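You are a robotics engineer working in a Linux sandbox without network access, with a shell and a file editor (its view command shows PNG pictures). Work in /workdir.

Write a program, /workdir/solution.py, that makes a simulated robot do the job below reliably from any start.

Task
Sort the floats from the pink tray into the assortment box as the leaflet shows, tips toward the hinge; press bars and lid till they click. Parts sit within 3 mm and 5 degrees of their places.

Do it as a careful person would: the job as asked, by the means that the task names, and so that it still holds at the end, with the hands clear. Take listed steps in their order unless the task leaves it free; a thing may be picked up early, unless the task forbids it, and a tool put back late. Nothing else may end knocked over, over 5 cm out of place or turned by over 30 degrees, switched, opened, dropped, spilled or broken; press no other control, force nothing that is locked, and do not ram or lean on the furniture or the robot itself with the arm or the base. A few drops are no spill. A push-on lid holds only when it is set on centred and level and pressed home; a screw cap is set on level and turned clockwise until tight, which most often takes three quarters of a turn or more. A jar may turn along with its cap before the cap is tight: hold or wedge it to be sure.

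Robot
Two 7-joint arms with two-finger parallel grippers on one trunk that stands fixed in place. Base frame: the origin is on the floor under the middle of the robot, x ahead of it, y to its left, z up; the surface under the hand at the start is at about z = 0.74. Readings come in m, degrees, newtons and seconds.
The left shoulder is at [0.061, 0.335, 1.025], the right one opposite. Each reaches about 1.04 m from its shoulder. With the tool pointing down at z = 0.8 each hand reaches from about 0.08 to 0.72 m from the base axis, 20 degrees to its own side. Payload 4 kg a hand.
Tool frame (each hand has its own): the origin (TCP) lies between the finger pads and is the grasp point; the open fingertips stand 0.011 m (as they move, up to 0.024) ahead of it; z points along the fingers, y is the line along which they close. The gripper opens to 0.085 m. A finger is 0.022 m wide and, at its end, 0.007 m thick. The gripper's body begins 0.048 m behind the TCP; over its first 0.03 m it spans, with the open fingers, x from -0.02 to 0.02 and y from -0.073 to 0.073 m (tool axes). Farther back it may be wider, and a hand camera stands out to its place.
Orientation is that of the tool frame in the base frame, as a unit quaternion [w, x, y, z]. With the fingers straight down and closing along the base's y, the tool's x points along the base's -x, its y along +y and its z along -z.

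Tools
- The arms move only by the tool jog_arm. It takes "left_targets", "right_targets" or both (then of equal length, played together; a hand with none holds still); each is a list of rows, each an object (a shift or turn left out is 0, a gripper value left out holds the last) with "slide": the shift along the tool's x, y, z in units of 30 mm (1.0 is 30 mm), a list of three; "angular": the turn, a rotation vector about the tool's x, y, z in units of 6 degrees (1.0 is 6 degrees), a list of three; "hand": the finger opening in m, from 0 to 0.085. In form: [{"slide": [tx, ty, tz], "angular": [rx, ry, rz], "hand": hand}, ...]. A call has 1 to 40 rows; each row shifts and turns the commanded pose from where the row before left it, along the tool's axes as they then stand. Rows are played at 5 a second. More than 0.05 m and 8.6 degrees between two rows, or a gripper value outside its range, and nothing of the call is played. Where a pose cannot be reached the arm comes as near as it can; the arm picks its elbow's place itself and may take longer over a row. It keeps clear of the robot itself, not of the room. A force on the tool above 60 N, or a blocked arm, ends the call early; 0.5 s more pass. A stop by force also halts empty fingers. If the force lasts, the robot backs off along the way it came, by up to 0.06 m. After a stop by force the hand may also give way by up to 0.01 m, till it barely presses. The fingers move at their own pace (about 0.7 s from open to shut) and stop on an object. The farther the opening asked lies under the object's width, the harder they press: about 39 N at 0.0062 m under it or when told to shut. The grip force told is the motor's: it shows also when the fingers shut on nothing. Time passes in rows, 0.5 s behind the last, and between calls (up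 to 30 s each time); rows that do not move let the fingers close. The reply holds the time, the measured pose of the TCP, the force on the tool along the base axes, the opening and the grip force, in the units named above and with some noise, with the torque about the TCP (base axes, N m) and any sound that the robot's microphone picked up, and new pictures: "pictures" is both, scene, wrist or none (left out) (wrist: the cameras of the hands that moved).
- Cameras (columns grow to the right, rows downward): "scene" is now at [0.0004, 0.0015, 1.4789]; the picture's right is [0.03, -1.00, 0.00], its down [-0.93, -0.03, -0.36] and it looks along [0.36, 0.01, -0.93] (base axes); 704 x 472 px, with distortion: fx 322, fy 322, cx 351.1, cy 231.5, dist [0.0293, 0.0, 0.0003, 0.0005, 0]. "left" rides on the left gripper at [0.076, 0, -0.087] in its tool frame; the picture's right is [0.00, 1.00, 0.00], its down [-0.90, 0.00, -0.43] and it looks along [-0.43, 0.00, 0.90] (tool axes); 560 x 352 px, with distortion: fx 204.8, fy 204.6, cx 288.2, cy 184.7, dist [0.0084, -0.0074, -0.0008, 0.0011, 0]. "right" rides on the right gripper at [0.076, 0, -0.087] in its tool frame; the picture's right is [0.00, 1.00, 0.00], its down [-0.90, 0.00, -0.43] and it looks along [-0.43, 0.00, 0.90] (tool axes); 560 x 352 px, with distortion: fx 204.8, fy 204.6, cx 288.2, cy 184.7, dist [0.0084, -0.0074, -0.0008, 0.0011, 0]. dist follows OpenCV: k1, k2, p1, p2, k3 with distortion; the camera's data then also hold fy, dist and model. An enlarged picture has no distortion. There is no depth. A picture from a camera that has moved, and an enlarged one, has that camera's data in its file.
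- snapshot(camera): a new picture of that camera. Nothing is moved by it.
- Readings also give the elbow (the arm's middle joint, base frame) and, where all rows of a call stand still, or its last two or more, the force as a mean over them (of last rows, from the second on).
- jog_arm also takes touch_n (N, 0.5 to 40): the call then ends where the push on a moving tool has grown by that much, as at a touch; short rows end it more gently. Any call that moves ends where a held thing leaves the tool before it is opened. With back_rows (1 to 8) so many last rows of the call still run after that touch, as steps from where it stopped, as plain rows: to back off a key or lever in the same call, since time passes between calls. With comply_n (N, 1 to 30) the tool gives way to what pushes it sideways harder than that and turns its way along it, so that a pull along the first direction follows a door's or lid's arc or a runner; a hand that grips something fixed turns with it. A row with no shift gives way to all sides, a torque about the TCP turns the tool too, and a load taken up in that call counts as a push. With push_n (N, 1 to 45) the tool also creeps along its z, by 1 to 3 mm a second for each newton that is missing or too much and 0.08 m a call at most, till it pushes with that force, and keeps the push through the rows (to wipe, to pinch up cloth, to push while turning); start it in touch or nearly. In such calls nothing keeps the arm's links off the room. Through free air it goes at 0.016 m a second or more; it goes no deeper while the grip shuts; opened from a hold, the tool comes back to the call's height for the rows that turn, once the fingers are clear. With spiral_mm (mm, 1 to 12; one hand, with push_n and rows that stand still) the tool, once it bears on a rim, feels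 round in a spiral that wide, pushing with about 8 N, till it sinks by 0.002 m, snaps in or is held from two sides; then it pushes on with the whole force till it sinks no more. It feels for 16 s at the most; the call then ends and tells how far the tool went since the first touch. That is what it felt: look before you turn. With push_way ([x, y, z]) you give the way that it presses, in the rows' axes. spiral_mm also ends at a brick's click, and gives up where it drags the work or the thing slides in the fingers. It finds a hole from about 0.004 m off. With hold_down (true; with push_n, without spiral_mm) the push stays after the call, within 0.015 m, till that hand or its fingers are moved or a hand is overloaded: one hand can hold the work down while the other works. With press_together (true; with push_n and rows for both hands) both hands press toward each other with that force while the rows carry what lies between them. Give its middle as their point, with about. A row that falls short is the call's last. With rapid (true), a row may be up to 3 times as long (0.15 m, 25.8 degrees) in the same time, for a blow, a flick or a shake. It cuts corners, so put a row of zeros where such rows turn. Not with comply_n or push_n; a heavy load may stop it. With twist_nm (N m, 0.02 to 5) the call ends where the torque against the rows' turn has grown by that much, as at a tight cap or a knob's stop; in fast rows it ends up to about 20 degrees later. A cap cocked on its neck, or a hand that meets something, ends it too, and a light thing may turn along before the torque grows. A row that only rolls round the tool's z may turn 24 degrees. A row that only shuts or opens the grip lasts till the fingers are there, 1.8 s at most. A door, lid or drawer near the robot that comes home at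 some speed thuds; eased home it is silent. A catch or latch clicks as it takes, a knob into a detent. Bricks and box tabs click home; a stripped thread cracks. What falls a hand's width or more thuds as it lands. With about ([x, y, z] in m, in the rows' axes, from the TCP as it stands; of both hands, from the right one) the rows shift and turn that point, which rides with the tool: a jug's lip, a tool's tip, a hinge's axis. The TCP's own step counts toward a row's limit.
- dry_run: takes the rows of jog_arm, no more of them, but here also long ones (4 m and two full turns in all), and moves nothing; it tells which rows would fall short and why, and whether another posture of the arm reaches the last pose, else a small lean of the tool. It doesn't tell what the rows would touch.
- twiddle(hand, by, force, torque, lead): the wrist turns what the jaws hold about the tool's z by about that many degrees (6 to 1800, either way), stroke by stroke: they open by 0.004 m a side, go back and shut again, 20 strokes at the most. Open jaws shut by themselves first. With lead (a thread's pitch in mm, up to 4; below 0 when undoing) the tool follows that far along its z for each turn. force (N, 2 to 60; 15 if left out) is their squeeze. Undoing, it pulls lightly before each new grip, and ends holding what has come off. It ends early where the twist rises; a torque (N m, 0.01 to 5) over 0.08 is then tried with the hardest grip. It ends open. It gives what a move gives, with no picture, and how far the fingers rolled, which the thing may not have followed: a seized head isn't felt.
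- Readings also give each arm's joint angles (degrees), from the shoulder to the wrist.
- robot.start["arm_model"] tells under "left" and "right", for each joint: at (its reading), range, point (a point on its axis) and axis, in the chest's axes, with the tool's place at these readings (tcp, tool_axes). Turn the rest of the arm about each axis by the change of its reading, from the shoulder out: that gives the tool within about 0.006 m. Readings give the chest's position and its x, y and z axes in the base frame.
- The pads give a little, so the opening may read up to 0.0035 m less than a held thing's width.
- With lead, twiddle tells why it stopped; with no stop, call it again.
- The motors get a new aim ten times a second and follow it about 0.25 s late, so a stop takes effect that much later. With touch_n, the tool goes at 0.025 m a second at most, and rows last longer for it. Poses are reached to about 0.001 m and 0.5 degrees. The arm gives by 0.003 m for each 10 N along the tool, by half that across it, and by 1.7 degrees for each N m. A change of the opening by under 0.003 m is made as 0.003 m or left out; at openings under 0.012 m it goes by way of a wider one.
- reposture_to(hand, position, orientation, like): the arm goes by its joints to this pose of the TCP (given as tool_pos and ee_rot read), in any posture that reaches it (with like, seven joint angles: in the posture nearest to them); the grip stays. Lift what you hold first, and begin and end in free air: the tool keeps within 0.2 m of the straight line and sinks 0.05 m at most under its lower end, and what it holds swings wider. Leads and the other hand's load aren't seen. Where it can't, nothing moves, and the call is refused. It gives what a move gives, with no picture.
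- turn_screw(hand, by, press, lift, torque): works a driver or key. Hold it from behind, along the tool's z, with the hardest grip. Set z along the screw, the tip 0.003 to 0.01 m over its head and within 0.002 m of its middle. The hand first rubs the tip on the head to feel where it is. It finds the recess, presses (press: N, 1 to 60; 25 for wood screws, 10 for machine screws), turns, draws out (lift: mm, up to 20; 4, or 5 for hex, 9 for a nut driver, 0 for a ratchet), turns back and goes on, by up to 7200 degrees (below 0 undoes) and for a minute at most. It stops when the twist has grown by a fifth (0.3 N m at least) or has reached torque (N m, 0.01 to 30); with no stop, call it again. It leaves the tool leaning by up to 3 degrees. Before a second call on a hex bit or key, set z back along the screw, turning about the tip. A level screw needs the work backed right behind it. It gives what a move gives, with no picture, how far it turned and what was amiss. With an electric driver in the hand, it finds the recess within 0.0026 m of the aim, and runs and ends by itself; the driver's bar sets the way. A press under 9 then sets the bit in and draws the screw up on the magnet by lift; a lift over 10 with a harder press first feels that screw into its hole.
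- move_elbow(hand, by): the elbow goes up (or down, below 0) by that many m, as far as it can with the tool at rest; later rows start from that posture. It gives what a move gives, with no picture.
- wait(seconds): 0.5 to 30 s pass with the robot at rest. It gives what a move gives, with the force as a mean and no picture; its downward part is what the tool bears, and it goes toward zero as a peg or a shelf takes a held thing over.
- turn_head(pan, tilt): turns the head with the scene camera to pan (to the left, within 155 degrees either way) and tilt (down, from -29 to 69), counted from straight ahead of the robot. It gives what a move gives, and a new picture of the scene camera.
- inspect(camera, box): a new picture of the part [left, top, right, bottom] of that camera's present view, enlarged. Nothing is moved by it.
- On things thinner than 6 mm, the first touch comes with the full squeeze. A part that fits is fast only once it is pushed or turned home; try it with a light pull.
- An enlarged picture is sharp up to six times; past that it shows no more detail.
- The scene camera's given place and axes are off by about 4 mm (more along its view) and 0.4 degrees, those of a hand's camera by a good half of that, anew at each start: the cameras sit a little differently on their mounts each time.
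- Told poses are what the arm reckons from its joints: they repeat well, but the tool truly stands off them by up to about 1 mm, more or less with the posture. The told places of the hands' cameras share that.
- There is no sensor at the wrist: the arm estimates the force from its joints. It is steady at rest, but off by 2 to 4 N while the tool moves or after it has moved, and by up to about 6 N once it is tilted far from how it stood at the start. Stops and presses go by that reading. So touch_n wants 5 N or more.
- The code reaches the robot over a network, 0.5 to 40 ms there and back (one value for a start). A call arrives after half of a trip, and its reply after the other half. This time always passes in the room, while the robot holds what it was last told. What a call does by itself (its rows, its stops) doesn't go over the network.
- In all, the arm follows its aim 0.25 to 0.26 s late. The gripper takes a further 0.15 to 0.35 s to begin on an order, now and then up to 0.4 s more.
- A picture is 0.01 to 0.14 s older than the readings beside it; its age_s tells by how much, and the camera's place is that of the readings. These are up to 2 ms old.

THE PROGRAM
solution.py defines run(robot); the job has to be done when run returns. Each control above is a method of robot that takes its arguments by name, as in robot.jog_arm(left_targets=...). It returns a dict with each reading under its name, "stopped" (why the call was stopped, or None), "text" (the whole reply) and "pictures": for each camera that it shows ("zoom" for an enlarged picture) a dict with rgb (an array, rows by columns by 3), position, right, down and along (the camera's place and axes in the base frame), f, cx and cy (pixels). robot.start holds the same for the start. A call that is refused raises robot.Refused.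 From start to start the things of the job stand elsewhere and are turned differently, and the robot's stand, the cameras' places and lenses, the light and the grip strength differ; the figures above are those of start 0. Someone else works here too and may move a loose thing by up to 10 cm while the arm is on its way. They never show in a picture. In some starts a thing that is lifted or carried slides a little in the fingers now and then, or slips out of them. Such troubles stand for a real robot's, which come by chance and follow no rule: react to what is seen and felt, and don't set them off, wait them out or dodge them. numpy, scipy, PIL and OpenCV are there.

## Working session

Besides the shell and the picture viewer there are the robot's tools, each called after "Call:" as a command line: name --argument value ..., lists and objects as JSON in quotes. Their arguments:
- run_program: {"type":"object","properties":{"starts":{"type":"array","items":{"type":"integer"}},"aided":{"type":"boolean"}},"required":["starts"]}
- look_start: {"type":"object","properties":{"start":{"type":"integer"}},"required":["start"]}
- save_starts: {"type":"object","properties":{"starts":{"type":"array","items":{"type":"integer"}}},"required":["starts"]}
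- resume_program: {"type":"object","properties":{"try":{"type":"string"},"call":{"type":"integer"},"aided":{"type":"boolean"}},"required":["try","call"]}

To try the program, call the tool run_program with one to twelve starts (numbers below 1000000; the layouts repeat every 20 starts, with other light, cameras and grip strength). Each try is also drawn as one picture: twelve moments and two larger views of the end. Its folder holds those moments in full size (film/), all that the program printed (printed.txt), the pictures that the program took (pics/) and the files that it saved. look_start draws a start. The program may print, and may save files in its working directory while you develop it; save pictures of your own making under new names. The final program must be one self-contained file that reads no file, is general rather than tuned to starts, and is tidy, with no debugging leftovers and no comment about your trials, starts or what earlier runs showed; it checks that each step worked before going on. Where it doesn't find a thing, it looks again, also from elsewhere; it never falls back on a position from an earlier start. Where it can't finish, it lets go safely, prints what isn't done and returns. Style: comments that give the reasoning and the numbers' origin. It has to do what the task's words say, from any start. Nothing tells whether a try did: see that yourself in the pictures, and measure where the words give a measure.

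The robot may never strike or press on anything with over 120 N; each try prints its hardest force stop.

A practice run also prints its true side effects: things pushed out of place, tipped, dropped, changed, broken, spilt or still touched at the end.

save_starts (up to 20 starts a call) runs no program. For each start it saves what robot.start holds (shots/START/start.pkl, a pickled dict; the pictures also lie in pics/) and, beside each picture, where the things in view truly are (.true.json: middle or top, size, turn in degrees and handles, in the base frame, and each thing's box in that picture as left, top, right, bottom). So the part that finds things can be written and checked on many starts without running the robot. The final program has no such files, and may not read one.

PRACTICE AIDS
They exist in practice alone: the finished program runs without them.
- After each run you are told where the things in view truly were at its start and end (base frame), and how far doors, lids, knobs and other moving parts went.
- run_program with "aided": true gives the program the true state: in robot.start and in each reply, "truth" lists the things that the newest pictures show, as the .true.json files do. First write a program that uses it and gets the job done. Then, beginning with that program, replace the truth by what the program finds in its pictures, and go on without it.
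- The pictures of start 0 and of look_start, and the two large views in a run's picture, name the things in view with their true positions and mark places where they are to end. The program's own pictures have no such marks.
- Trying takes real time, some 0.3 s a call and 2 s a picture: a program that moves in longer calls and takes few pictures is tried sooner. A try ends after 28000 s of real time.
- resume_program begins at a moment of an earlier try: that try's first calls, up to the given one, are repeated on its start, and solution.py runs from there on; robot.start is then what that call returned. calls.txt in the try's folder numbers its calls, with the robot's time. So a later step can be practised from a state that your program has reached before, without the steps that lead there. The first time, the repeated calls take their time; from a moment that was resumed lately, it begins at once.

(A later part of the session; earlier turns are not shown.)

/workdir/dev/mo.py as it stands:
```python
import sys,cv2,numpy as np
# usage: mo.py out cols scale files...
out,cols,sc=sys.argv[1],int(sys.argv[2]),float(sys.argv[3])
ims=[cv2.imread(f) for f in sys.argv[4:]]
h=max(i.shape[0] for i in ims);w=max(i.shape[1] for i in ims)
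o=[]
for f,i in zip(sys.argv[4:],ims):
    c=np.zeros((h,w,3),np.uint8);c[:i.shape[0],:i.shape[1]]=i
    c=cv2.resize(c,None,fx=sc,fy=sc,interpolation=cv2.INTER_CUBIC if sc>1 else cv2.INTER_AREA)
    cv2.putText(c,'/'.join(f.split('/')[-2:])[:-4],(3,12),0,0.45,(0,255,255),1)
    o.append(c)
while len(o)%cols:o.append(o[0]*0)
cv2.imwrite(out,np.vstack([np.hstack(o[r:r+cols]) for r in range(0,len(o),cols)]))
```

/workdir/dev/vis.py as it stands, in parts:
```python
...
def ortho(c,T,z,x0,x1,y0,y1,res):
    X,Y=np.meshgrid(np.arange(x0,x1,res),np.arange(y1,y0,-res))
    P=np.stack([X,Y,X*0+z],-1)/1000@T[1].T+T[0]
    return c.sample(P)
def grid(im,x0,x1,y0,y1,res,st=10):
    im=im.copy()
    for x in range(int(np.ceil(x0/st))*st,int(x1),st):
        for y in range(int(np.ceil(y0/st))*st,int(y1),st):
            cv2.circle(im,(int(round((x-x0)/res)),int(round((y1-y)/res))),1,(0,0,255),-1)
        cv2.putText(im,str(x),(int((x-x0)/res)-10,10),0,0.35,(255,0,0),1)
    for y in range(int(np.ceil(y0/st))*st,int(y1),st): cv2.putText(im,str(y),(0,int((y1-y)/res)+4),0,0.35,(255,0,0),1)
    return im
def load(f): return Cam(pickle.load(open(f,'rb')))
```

```bash
cd /workdir; cat runs/006*/printed.txt | cut -c1-200 | grep -v "^left"
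```

```text
repo right [ 0.45 -0.36  0.9 ] dt 14.9 err [ 0.4  0.  -0.8] [0.11 0.11 0.  ] None [  31.   27.   50.  111.  -26.   54. -149.] [31.7, 27.5, 50.9, 110.8, -26.4, 54.2, -148.0]
out dt 0.9 [ 0.2 78.9 -0.1] [0.   0.11 0.  ] None [-0.1, 0.6, 1.8] 0.0853 0.1
back dt 0.9 [-0.3 -0.3  0.4] [0.34 0.11 0.  ] None [0.0, 1.0, 1.0] 0.0853 0.1
still dt 0.9 [0.  0.2 0.3] [0.11 0.11 0.  ] None [0.0, 0.8, 1.0] 0.0853 0.0
out dt 1.0 [ 0.1 77.9  0.7] [-0.11  0.11  0.  ] None [-0.4, 1.4, 0.8] 0.0853 0.1
back dt 0.9 [-0.6 -0.3 -0.1] [0.34 0.11 0.  ] None [-0.6, 1.0, 0.6] 0.0853 0.0
still dt 0.9 [-0.3  0.2  0. ] [0.11 0.11 0.  ] None [-0.1, 1.5, 0.2] 0.0853 0.0
out dt 0.9 [-0.4 77.9  0.3] [-0.11  0.11  0.  ] None [1.6, -1.0, 0.2] 0.0853 0.1
back dt 0.9 [-0.3  0.   0.2] [0.46 0.11 0.11] None [2.0, 0.5, 0.9] 0.0853 0.0
still dt 1.0 [-0.4  0.1  0.1] [0.11 0.11 0.  ] None [2.3, 0.0, 0.8] 0.0853 0.0
x-.3 dt 0.7 [-0.4  0.1  0.1] [0.11 0.11 0.  ] None [2.3, 0.1, 0.8] 0.0853 0.1
x-.3 dt 0.7 [-0.4  0.1  0.1] [0.11 0.11 0.  ] None [2.3, 0.1, 0.8] 0.0853 0.1
x-.3 dt 0.7 [-0.4  0.1  0.1] [0.11 0.11 0.  ] None [2.3, 0.0, 0.9] 0.0853 0.0
x-.3 dt 0.8 [-1.3  0.2  0.3] [0.11 0.11 0.  ] None [1.7, 0.3, 0.3] 0.0853 0.1
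x-.3 dt 0.7 [-1.3  0.2  0.3] [0.11 0.11 0.  ] None [1.7, 0.2, 0.3] 0.0853 0.0
x-.3 dt 0.7 [-1.3  0.2  0.3] [0.11 0.11 0.  ] None [1.7, 0.2, 0.2] 0.0853 0.0
x+.3 dt 0.7 [-1.3  0.2  0.3] [0.11 0.11 0.  ] None [1.7, 0.2, 0.3] 0.0853 0.1
x+.3 dt 0.8 [-1.3  0.2  0.3] [0.11 0.11 0.  ] None [1.8, 0.2, 0.3] 0.0853 0.1
x+.3 dt 0.7 [-1.3  0.2  0.3] [0.11 0.11 0.  ] None [1.7, 0.3, 0.3] 0.0853 0.1
x+.3 dt 0.7 [-0.2  0.3  0.3] [0.11 0.11 0.  ] None [1.7, 0.8, 0.6] 0.0853 0.0
yaw-.18 dt 0.7 [-0.3  0.3  0.2] [0.11 0.11 0.  ] None [1.7, 0.8, 0.6] 0.0853 0.1
yaw-.18 dt 0.8 [-0.3  0.3  0.3] [ 0.23  0.11 -0.46] None [1.5, 0.4, 0.2] 0.0853 0.0
yaw-.18 dt 0.7 [-0.3  0.2  0.2] [ 0.11  0.11 -0.46] None [1.5, 0.4, 0.1] 0.0853 0.0
yaw-.18 dt 0.7 [-0.3  0.3  0.2] [ 0.11  0.11 -0.46] None [1.5, 0.4, 0.2] 0.0853 0.1
yaw dt 0.7 [-0.3  0.2  0.2] [0.11 0.11 0.  ] None [0.4, 0.7, 0.4] 0.0853 0.1
w0.06 dt 1.4 [-0.3  0.2  0.2] [0.11 0.11 0.  ] None [0.4, 0.8, 0.3] 0.0599 0.1
down dt 1.5 [  -0.7   -0.5 -125.3] [0.11 0.11 0.  ] None [0.3, 1.1, 1.3] 0.0605 0.0
touch dt 4.4 [  -0.5    0.6 -140.9] [0.11 0.11 0.  ] stopped in row 19 (right hand): the force on the tool changed by as much as was asked; the commanded pose now lies on the row's line, as far along 
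still dt 1.1 [  -0.4    0.6 -140.8] [0.11 0.11 0.  ] None [-1.5, 2.7, 1.6] 0.0605 0.3
up20 dt 0.7 [  -0.7   -0.6 -121.3] [0.11 0.11 0.11] None [-1.9, 1.0, 0.7] 0.0599 0.1
w0.04 dt 1.2 [  -0.6   -0.2 -121.2] [0.23 0.   0.11] None [-1.1, 0.2, 0.0] 0.04 0.0
down dt 1.3 [  -0.4   -0.5 -125.1] [0.11 0.11 0.  ] None [-1.6, 1.3, 0.6] 0.04 0.1
touch dt 3.9 [  -0.6    0.2 -137.6] [0.11 0.11 0.11] stopped in row 16 (right hand): the force on the tool changed by as much as was asked; the commanded pose now lies on the row's line, as far along 
still dt 1.1 [-5.000e-01  1.000e-01 -1.376e+02] [0.11 0.   0.11] None [-0.2, 0.7, 0.4] 0.0405 0.0
up20 dt 0.7 [  -0.4    0.3 -117.3] [0.23 0.   0.11] None [0.0, 0.5, 1.5] 0.04 0.2
w0.025 dt 1.1 [-3.000e-01  1.000e-01 -1.173e+02] [0.23 0.   0.11] None [0.0, 0.5, 1.2] 0.0251 0.0
down dt 1.4 [  -1.2   -0.5 -125.5] [0.23 0.   0.  ] None [-0.9, 0.9, 0.1] 0.0251 0.0
touch dt 3.4 [  -0.6    0.4 -136. ] [0.11 0.   0.11] stopped in row 14 (right hand): the force on the tool changed by as much as was asked; the commanded pose now lies on the row's line, as far along 
still dt 1.1 [  -0.4    0.4 -135.9] [0.23 0.   0.11] None [0.3, 1.3, 0.9] 0.0251 0.1
up20 dt 0.7 [  -0.6    0.5 -115.8] [ 0.23 -0.11  0.  ] None [-0.9, -0.8, 1.0] 0.0251 0.0
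w0.017 dt 1.1 [  -0.7    0.  -116.1] [ 0.23 -0.11  0.  ] None [-1.5, 0.0, 0.4] 0.0173 0.1
down dt 1.4 [  -0.4    0.2 -124.6] [ 0.23 -0.11  0.  ] None [-1.7, 0.3, 1.8] 0.0173 0.0
touch dt 3.6 [  -0.7   -0.3 -135.6] [ 0.23 -0.11  0.  ] stopped in row 15 (right hand): the force on the tool changed by as much as was asked; the commanded pose now lies on the row's line, as far alo
still dt 1.1 [  -0.6   -0.3 -135.6] [ 0.23 -0.11  0.  ] None [-0.3, 0.0, 0.5] 0.0173 0.2
up20 dt 0.7 [-1.100e+00  1.000e-01 -1.159e+02] [ 0.23 -0.23  0.11] None [-0.3, 0.7, 0.4] 0.0173 0.0
w0.012 dt 1.2 [-1.10e+00  1.00e-01 -1.16e+02] [ 0.23 -0.11  0.11] None [0.0, 0.7, 0.3] 0.0124 0.0
down dt 1.3 [-5.000e-01 -1.000e-01 -1.251e+02] [ 0.23 -0.11  0.  ] None [-0.9, -0.2, 1.4] 0.0124 0.1
touch dt 3.5 [  -0.9   -0.3 -135.6] [ 0.23 -0.11  0.11] stopped in row 15 (right hand): the force on the tool changed by as much as was asked; the commanded pose now lies on the row's line, as far alo
still dt 1.2 [  -0.9   -0.3 -135.6] [ 0.23 -0.11  0.  ] None [-1.1, 1.1, 1.4] 0.0119 0.1
up20 dt 0.7 [  -0.6   -0.5 -115.2] [ 0.23 -0.23  0.11] None [-0.4, 1.1, -0.1] 0.0124 0.1
w0.007 dt 1.1 [  -1.1   -0.5 -115.6] [ 0.23 -0.23  0.11] None [-0.5, 0.9, -0.3] 0.0065 0.1
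down dt 1.4 [  -0.7   -0.2 -124.5] [ 0.23 -0.23  0.  ] None [0.4, -1.0, 0.2] 0.0065 0.1
touch dt 3.3 [-4.000e-01 -1.000e-01 -1.356e+02] [ 0.23 -0.23  0.11] stopped in row 14 (right hand): the force on the tool changed by as much as was asked; the commanded pose now lies on the row's line
still dt 1.2 [-5.000e-01 -1.000e-01 -1.356e+02] [ 0.23 -0.23  0.11] None [-0.4, 0.4, 1.2] 0.0065 0.0
up20 dt 0.7 [-7.000e-01 -1.000e-01 -1.154e+02] [ 0.34 -0.34  0.11] None [0.2, 1.3, -0.2] 0.0065 0.0
w0 dt 1.1 [  -0.4    0.2 -115.5] [-0.11  0.    0.  ] None [1.2, 1.4, 0.4] 0.0 33.8
down dt 1.4 [  -0.2    0.  -125.8] [-0.11  0.    0.  ] None [0.8, 0.3, -1.3] 0.0 33.4
touch dt 3.4 [-9.000e-01 -1.000e-01 -1.361e+02] [-0.11  0.    0.  ] stopped in row 14 (right hand): the force on the tool changed by as much as was asked; the commanded pose now lies on the row's line
t: 91.3
right_tool_pos: [0.4491, -0.3601, 0.7639]
right_ee_rot: [0.0, 0.0, 1.0, -0.001]
right_contact_force: [-0.2, 0.3, -0.5]
right_ft_torque: [-0.07, -0.09, 0.11]
right_width: 0.0
right_finger_force: 32.5
right_joint angles: [20.9, 41.9, 36.6, 118.2, -44.6, 34.4, -132.9]
right_elbow: [0.3282, -0.235, 1.3351]
right joints allow a turn about the tool's z of: [60.0, -360.0]
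chest position: [-0.0001, 0.0001, 1.0249]
chest axes: [[1.0, 0.0, 0.0], [0.0, 1.0, 0.0], [0.0, 0.0, 1.0]]
head pan, tilt: [0.2, 64.7]
stopped in row 14 (right hand): the force on the tool changed by as much as was asked; the commanded pose now lies on the row's line, as far along as the tool got
still dt 1.1 [-9.000e-01 -1.000e-01 -1.361e+02] [-0.11  0.    0.  ] None [-0.2, 0.2, -0.9] 0.0 33.4
up20 dt 0.7 [  -1.4    0.2 -115.7] [-0.11  0.    0.  ] None [-0.8, 0.1, 0.1] 0.0 33.1
go right [ 0.33 -0.3   0.95] err [ 0.8 -0.9 -0.5] [0. 0. 0.] None [0.2, 1.1, 0.3] [83.2, 5.1, 83.9, 125.4, -6.2, 54.1, -175.7]
go right [ 0.28 -0.25  0.86] err [-0.3  0.1  0.3] [-0.34  0.    0.  ] None [-0.3, 0.7, -0.8] [80.7, 21.5, 77.8, 140.7, -33.7, 39.6, -156.6]
go right [ 0.33 -0.3   1.  ] err [ 0.5 -0.7 -0.8] [ 0.57 -0.23  0.  ] None [2.2, 1.8, -0.6] [94.4, 20.3, 112.6, 119.1, -20.6, 70.3, -153.2]
repo right [0.32 0.08 1.05] dt 7.7 err [0.2 0.3 0.3] [0.08 0.1  0.02] None [  21.   37.    0.  138. -111.   88.  -60.] [20.2, 36.7, -1.0, 138.3, -110.9, 87.8, -59.6]
w dt 1.7 [-129.8  440.3  150.1] [ 87.04 -27.34  27.34] None [1.6, 2.2, 0.5] 0.0853 0.1
w dt 1.6 [-129.8  440.3  150.1] [ 87.04 -27.34  27.34] None [1.6, 2.2, 0.5] 0.02 0.1
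repo right [0.32 0.08 1.05] dt 5.3 err [ 0.1 -0.1 -0.2] [-0.15 -0.09 -0.11] None [  21.   37.    0.  138. -111.   88. -150.] [19.0, 36.4, -2.5, 138.3, -110.9, 86.6, -149.3]
w dt 1.7 [-129.9  439.9  149.8] [ 82.34  42.68 -42.94] None [1.4, 0.9, 1.3] 0.0853 0.0
w dt 1.4 [-129.9  439.9  149.8] [ 82.34  42.68 -42.94] None [1.4, 0.8, 1.3] 0.0205 0.0
                                                                                                                                                                                                        
```

```bash
cd /workdir; d=runs/006_start11; cd dev; python3 -c "
from vis import *
out=[]
for n,ax in (('g1_85',0),('g1_20',0),('g2_85',1),('g2_20',1)):
    c=load('../runs/006_start11/%s.pkl'%n); p,R=c.pic['tool']
    v=R.T@(c.p-p); print(v)
    ax=1 if abs(v[0])>abs(v[1]) else 0
    T=(p,np.c_[R[:,2],R[:,ax],np.cross(R[:,2],R[:,ax])])
    a=(-260,40,-100,110,0.4)
    cv2.imwrite('../pics/%s.png'%n,grid(ortho(c,T,0,*a),*a,st=20)[...,::-1])
"; cd ..;  python3 dev/mo.py pics/a.png 2 1 pics/g?_*.png; python3 dev/mo.py pics/b.png 2 1 $d/f40.png $d/f17.png $d/f7.png $d/bars.png
```

```text
[-0.005  0.538 -0.08 ]
[-0.005  0.538 -0.08 ]
[ 0.538  0.007 -0.082]
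[ 0.538  0.007 -0.082]
```

View /workdir/pics/a.png

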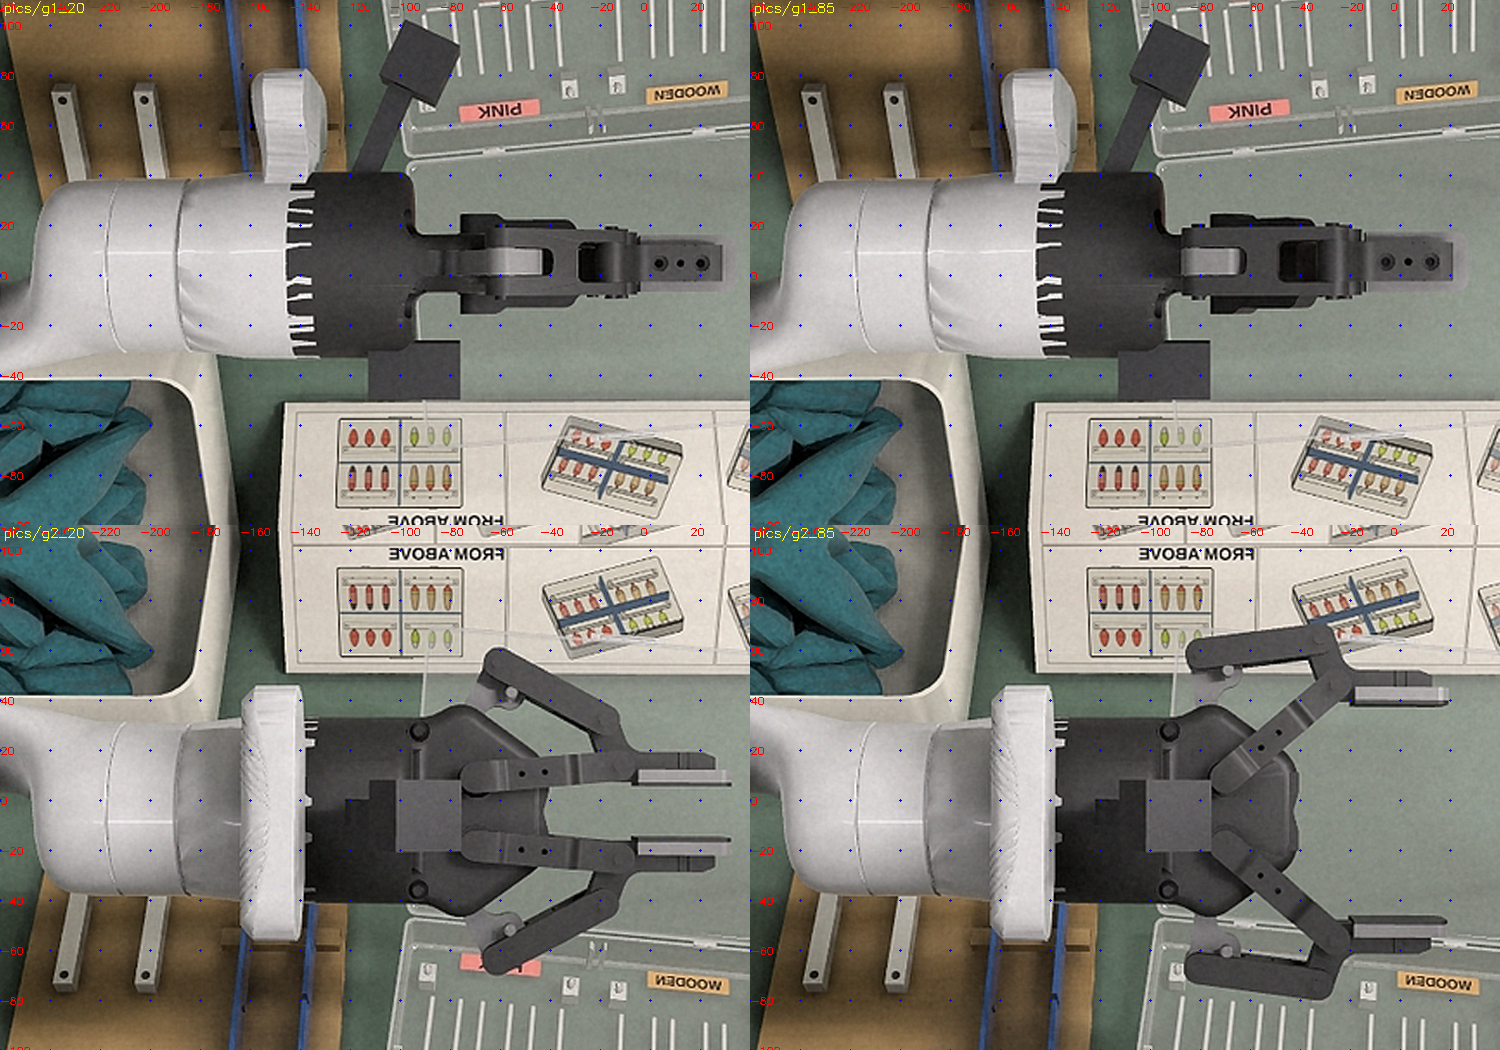

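View /workdir/pics/b.png

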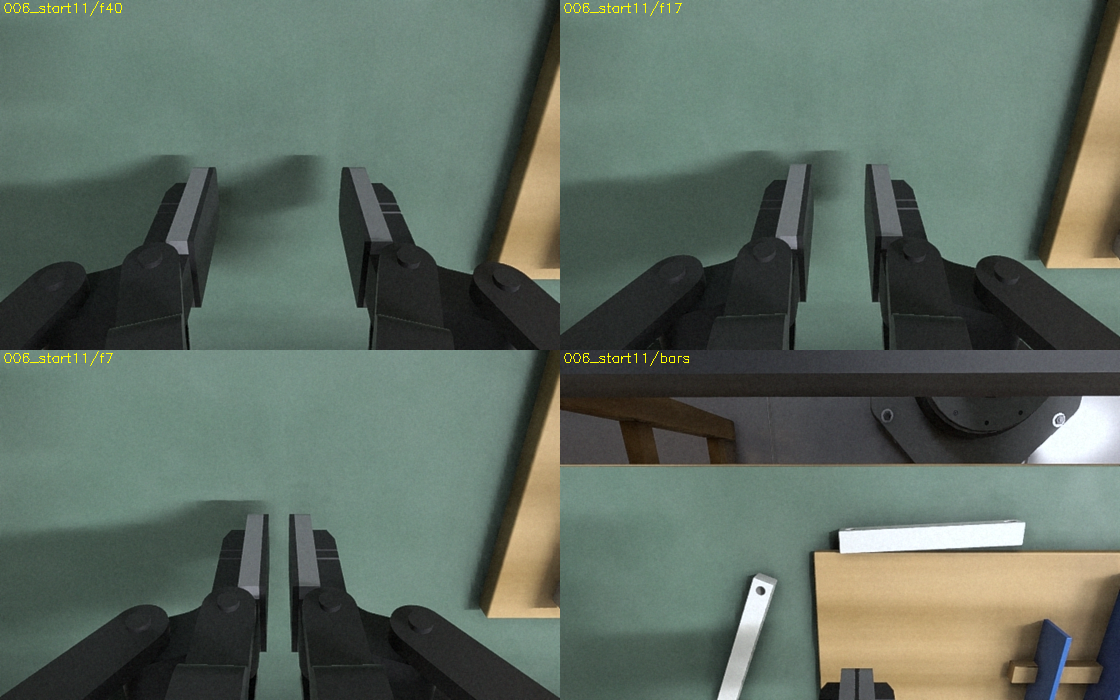

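```bash
cd /workdir; mkdir -p src; cat > src/10_geometry.py <<'E'
import cv2
import numpy as np
from scipy.ndimage import gaussian_filter1d
from scipy.optimize import least_squares
from scipy.spatial.transform import Rotation

MM = 1e-3
X, Y, Z = np.eye(3)
TABLE = 0.74


# ---------------------------------------------------------------- poses

def rot(vector):
    """Rotation matrix of a rotation vector in degrees."""
    return cv2.Rodrigues(np.radians(np.asarray(vector, float)))[0]


def rotvec(matrix):
    return Rotation.from_matrix(matrix).as_rotvec(degrees=True)


def wrap(angle, period=360):
    return (angle + period / 2) % period - period / 2


def heading(vector):
    return np.degrees(np.arctan2(vector[1], vector[0]))


def norm(vector):
    return np.linalg.norm(vector, axis=-1)


def unit(vector):
    return vector / norm(vector)[..., None]


class Pose:
    """A rigid transform. pose(points) maps points, a @ b chains two poses."""

    def __init__(self, p=(0, 0, 0), R=np.eye(3)):
        self.p, self.R = np.array(p, float), np.array(R, float)

    def __call__(self, points):
        return np.asarray(points) @ self.R.T + self.p

    def __matmul__(self, other):
        return Pose(self(other.p), self.R @ other.R)

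    def inv(self):
        return Pose(-self.R.T @ self.p, self.R.T)

    def moved(self, shift):
        return Pose(self.p + shift, self.R)

    def at_height(self, z):
        return self.moved((z - self.p[2]) * Z)

    @property
    def yaw(self):
        return heading(self.R[:, 0])


def level(p, yaw):
    return Pose(p, rot(yaw * Z))


# Fingers down, the tool's x (the camera's side) along the x of the parent frame.
DOWN = rot(180 * X)
E
cat > src/20_view.py <<'E'


# ---------------------------------------------------------------- pictures

class View:
    """A picture with its camera; fix corrects the told camera pose, in the camera's axes."""

    def __init__(self, picture, fix=Pose()):
        u, _, v = np.linalg.svd(np.array([picture[k] for k in ("right", "down", "along")], float).T)
        self.told = Pose(picture["position"], u @ v)
        self.pose = self.told @ fix
        self.rgb = np.asarray(picture["rgb"], np.float32)
        self.focal = np.array([picture["f"], picture.get("fy", picture["f"])])
        self.centre = np.array([picture["cx"], picture["cy"]])
        self.size = np.array(self.rgb.shape[1::-1])

    def project(self, points, pose=None):
        """Pixels of base-frame points. Only enlarged pictures are measured: they have no distortion."""
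        q = (pose or self.pose).inv()(points)
        return q[..., :2] / np.maximum(q[..., 2:], MM) * self.focal + self.centre

    def shows(self, points):
        pixels = self.project(points)
        return ((pixels > 1) & (pixels < self.size - 2)).all(-1)

    def sample(self, points):
        """Colours where a grid of points appears; black outside the picture."""
        return self.at(self.project(points))

    def at(self, pixels):
        return cv2.remap(self.rgb, np.clip(pixels, -9, 9999).astype(np.float32), None, cv2.INTER_LINEAR)

    def window(self, points, pose):
        """The part of the picture that holds these points with the camera at pose."""
        pixels = self.project(points, pose)
        low = np.clip(pixels.min(0) - 3, 0, self.size - 40)
        high = np.clip(pixels.max(0) + 3, low + 40, self.size)
        return [int(v) for v in (*low, *high)]


def corners(half_x, half_y, heights=(0,)):
    return np.array([(i * half_x, j * half_y, z) for z in heights for i, j in ((-1, -1), (1, -1), (1, 1), (-1, 1))])
E
cat > src/50_arm.py <<'E'


# ---------------------------------------------------------------- arms

class Trouble(Exception):
    """A step went wrong in a way that a fresh look and another attempt may mend."""


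class Arm:
    """One arm: absolute moves on top of jog_arm's relative rows, reach tests and its camera."""

    def __init__(self, robot, side):
        self.robot, self.side, self.reply = robot, side, robot.start
        model = robot.start["arm_model"][side]
        chest = Pose(robot.start["chest position"], np.array(robot.start["chest axes"]).T)
        self.zero, self.limits = np.array(model["at"]), np.array(model["range"])
        self.pivots, self.axes = chest(model["point"]), np.array(model["axis"]) @ chest.R.T
        self.home = chest @ Pose(model["tcp"], np.array(model["tool_axes"]).T)
        self.aim = self.pose
        self.lens = View(robot.start["pictures"][side])
        self.mount = self.pose.inv() @ self.lens.told
        self.fix = Pose()

    def read(self, name):
        return np.array(self.reply[f"{self.side}_{name}"], float)

    @property
    def pose(self):
        return Pose(self.read("tool_pos"), Rotation.from_quat(np.roll(self.read("ee_rot"), -1)).as_matrix())

    @property
    def width(self):
        return float(self.read("width"))

    def forward(self, joints):
        """Tool pose and Jacobian at these joint readings."""
        link, pivots, axes = Pose(), [], []
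        for pivot, axis, turn in zip(self.pivots, self.axes, joints - self.zero):
            pivots.append(link(pivot))
            axes.append(link.R @ axis)
            R = rot(axis * turn)
            link = link @ Pose(pivot - R @ pivot, R)
        tool = link @ self.home
        return tool, np.vstack([np.cross(axes, tool.p - np.array(pivots)).T, np.array(axes).T])

    def posture(self, pose):
        """Joint angles that reach pose with the elbow straight up (third joint at 0), or None."""
        wrist = pose(self.home.inv()(self.pivots[5]))
        joints = np.array([heading(wrist - self.pivots[0]) * self.axes[0, 2], 40, 0, 80, 0, 60, 0.])
        tool, jacobian = self.forward(joints)
        turn = tool.R.T @ pose.R
        joints[6] = heading([turn[0, 0] + turn[1, 1], turn[1, 0] - turn[0, 1]]) * (jacobian[3:, 6] @ tool.R[:, 2])
        for _ in range(30):
            tool, jacobian = self.forward(joints)
            error = np.r_[pose.p - tool.p, np.radians(rotvec(pose.R @ tool.R.T))]
            if np.abs(error).max() < 0.5 * MM:
                return wrap(joints)
            jacobian[:, 2] = 0
            step = np.degrees(np.linalg.solve(jacobian.T @ jacobian + 1e-4 * np.eye(7), jacobian.T @ error))
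            joints += step * min(1, 25 / np.abs(step).max())
        return None

    def slack(self, pose):
        """Degrees left to the nearest joint limit at pose; negative if out of reach.

        The last joint is left out: a small swing of the elbow bridges the 10 degrees it lacks.
        """
        joints = self.posture(pose)
        if joints is None:
            return -90
        return np.minimum(joints - self.limits[:, 0], self.limits[:, 1] - joints)[:6].min()

    def spin_to(self, start, goal):
        """The turn about the vertical from start to goal that keeps the last joint off its stops."""
        turn = goal.R @ start.R.T
        short = heading([turn[0, 0] + turn[1, 1], turn[1, 0] - turn[0, 1]])
        here, there = self.posture(start), self.posture(goal)
        if there is None:
            return short
        actual = self.read("joint angles")
        here = actual if here is None else here
        now = actual[6] + wrap(here[6] - actual[6])
        swing = (there[0] - here[0]) * self.axes[0, 2]
        sign = -np.sign(self.axes[6] @ self.home.R[:, 2])

        def cost(spin):
            guess = now + sign * (spin - swing)
            return max(abs(guess + wrap(there[6] - guess)), 182) + abs(spin) / 1000

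        return min((short, short - 360, short + 360), key=cost)

    @staticmethod
    def line(start, goal, step=0.04, spin=None):
        """Poses on the way from start to goal, at most step and 8 degrees apart (a row allows 8.6)."""
        spin = spin or 0
        rest = rotvec(start.R.T @ rot(-spin * Z) @ goal.R)
        count = int(max(norm(goal.p - start.p) / step, (abs(spin) + norm(rest)) / 8)) + 1
        return [Pose(start.p + t * (goal.p - start.p), rot(t * spin * Z) @ start.R @ rot(t * rest))
                for t in np.linspace(0, 1, count + 1)[1:]]

    def jog(self, rows, **options):
        self.reply = self.robot.jog_arm(**{f"{self.side}_targets": rows}, **options)
        return self.reply["stopped"]

    def follow(self, poses, opening=None, **options):
        """Plays the poses as rows; returns why that was stopped, or None."""
        for first in range(0, len(poses), 40):
            rows = []
            for pose in poses[first:first + 40]:
                step = self.aim.inv() @ pose
                rows.append({"slide": (step.p / 0.03).tolist(), "angular": (rotvec(step.R) / 6).tolist()})
                self.aim = pose
            if opening is not None:
                rows[0]["hand"] = float(opening)
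            stopped = self.jog(rows, **options)
            if stopped:
                self.aim = self.pose
                return stopped
        return None

    def move(self, goal, step=0.04, **options):
        return self.follow(self.line(self.aim, goal, step), **options)

    def grip(self, opening):
        self.jog([{"hand": float(opening)}])
        return self.width

    def rest(self):
        """Stands still for a moment, so that a picture (up to 0.14 s old) matches the readings."""
        self.jog([{}])

    def look(self, points):
        """An enlarged picture of the points by this hand's camera."""
        window = self.lens.window(points, self.pose @ self.mount)
        return View(self.robot.inspect(camera=self.side, box=window)["pictures"]["zoom"], self.fix)
E
cat > dev/hook.py <<'E'


import pickle as _pk
_n=[0]
def dump(name,view,**kw):
    _n[0]+=1
    d=dict(rgb=view.rgb.astype(np.uint8),told=(view.told.p,view.told.R),pose=(view.pose.p,view.pose.R),focal=view.focal,centre=view.centre)
    for k,v in kw.items(): d[k]=('P',v.p,v.R) if isinstance(v,Pose) else v
    _pk.dump(d,open(name+'.pkl','wb'))
E
cat > dev/collect.py <<'E'

def run(robot):
    L,R=Arm(robot,'left'),Arm(robot,'right')
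    def go(a,g,**kw):
        s=a.follow(a.line(a.aim,g,0.045,a.spin_to(a.aim,g)),**kw); a.rest()
        print(a.side,np.round(g.p,3),round(g.yaw),s,np.round((a.pose.p-g.p)/MM,1),np.round(rotvec(a.pose.R@g.R.T),2),a.read('joint angles'),round(a.slack(g)))
    for a,s in ((L,1),(R,-1)):
        go(a,level([0.33,s*0.46,1.08],-s*120)@Pose(R=DOWN))
    r=robot.turn_head(pan=0,tilt=60)
    truth=r['truth']
    sc=View(r['pictures']['scene'])
    for n,(y0,y1) in enumerate(((0.1,0.62),(-0.26,0.26),(-0.62,-0.1))):
        w=sc.window(np.array([[x,y,TABLE] for x in (0.2,0.78) for y in (y0,y1)]),sc.pose)
        dump('scene%d'%n,View(robot.inspect(camera='scene',box=w)['pictures']['zoom']),truth=truth)
    t=[t for t in truth if t['name']=='assortment box'][0]
    box=level([*t['centre'][:2],0.7425],t['yaw'])
    fl=np.array([t['centre'] for t in truth if 'float' in t['name']]); c=(fl.max(0)+fl.min(0))/2
    def cal(a,tag):
        dump(tag,a.look(a.pose(corners(0.014,0.056,(-0.03,0.014)))),tool=a.pose,width=a.width,mount=a.mount)
    def boxviews(a):
        for n,(yaw,pitch) in enumerate(((-90,0),(0,0),(90,0),(180,0),(-90,15))):
            g=box@level([0,0,0.22],yaw)@Pose(R=rot(-pitch*Y)@DOWN)
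            if a.slack(g)<3: continue
            go(a,g)
            dump('%sbox%d'%(a.side,n),a.look(box(corners(0.115,0.09))),tool=a.pose,box=box)
            if n==0: cal(a,a.side+'cal1')
    full=int(abs(robot.start['pictures']['scene']['f'])*10)%3==0
    go(L,level([c[0],c[1],1.0],-90)@Pose(R=DOWN))
    cal(L,'leftcal0')
    go(L,level([c[0],c[1]-0.04,1.0],90)@Pose(R=DOWN))
    dump('tray',L.look(c+corners(0.14,0.12)),tool=L.pose)
    for n in range(4):
        dump('tray%d'%n,L.look(c+corners(0.065,0.055)[n]+corners(0.075,0.06)),tool=L.pose)
    if full: boxviews(L)
    go(L,level([0.33,0.46,1.08],90)@Pose(R=DOWN))
    d=[t for t in truth if t['name']=='short divider'][0]['centre']
    go(R,level([d[0],d[1]-0.1,1.0],-90)@Pose(R=DOWN))
    cal(R,'rightcal0')
    dump('rack',R.look(np.array([d[0],d[1]-0.13,0.75])+corners(0.22,0.2)),tool=R.pose)
    go(R,level([d[0]+0.03,d[1]+0.02,0.97],180)@Pose(R=DOWN))
    dump('div',R.look(np.array([d[0],d[1]+0.02,0.775])+corners(0.125,0.04)),tool=R.pose)
    if full: boxviews(R)
    print(' '*2500)
E
cat > mk.sh <<'E'
#!/bin/bash
# mk.sh [extra files]: build solution.py from src plus extras
cd /workdir; cat src/*.py > dev/lib.py; cat src/*.py "$@" > solution.py; python3 -m py_compile solution.py
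E
chmod +x mk.sh; ./mk.sh dev/hook.py dev/collect.py
```

```text
(no output)
```

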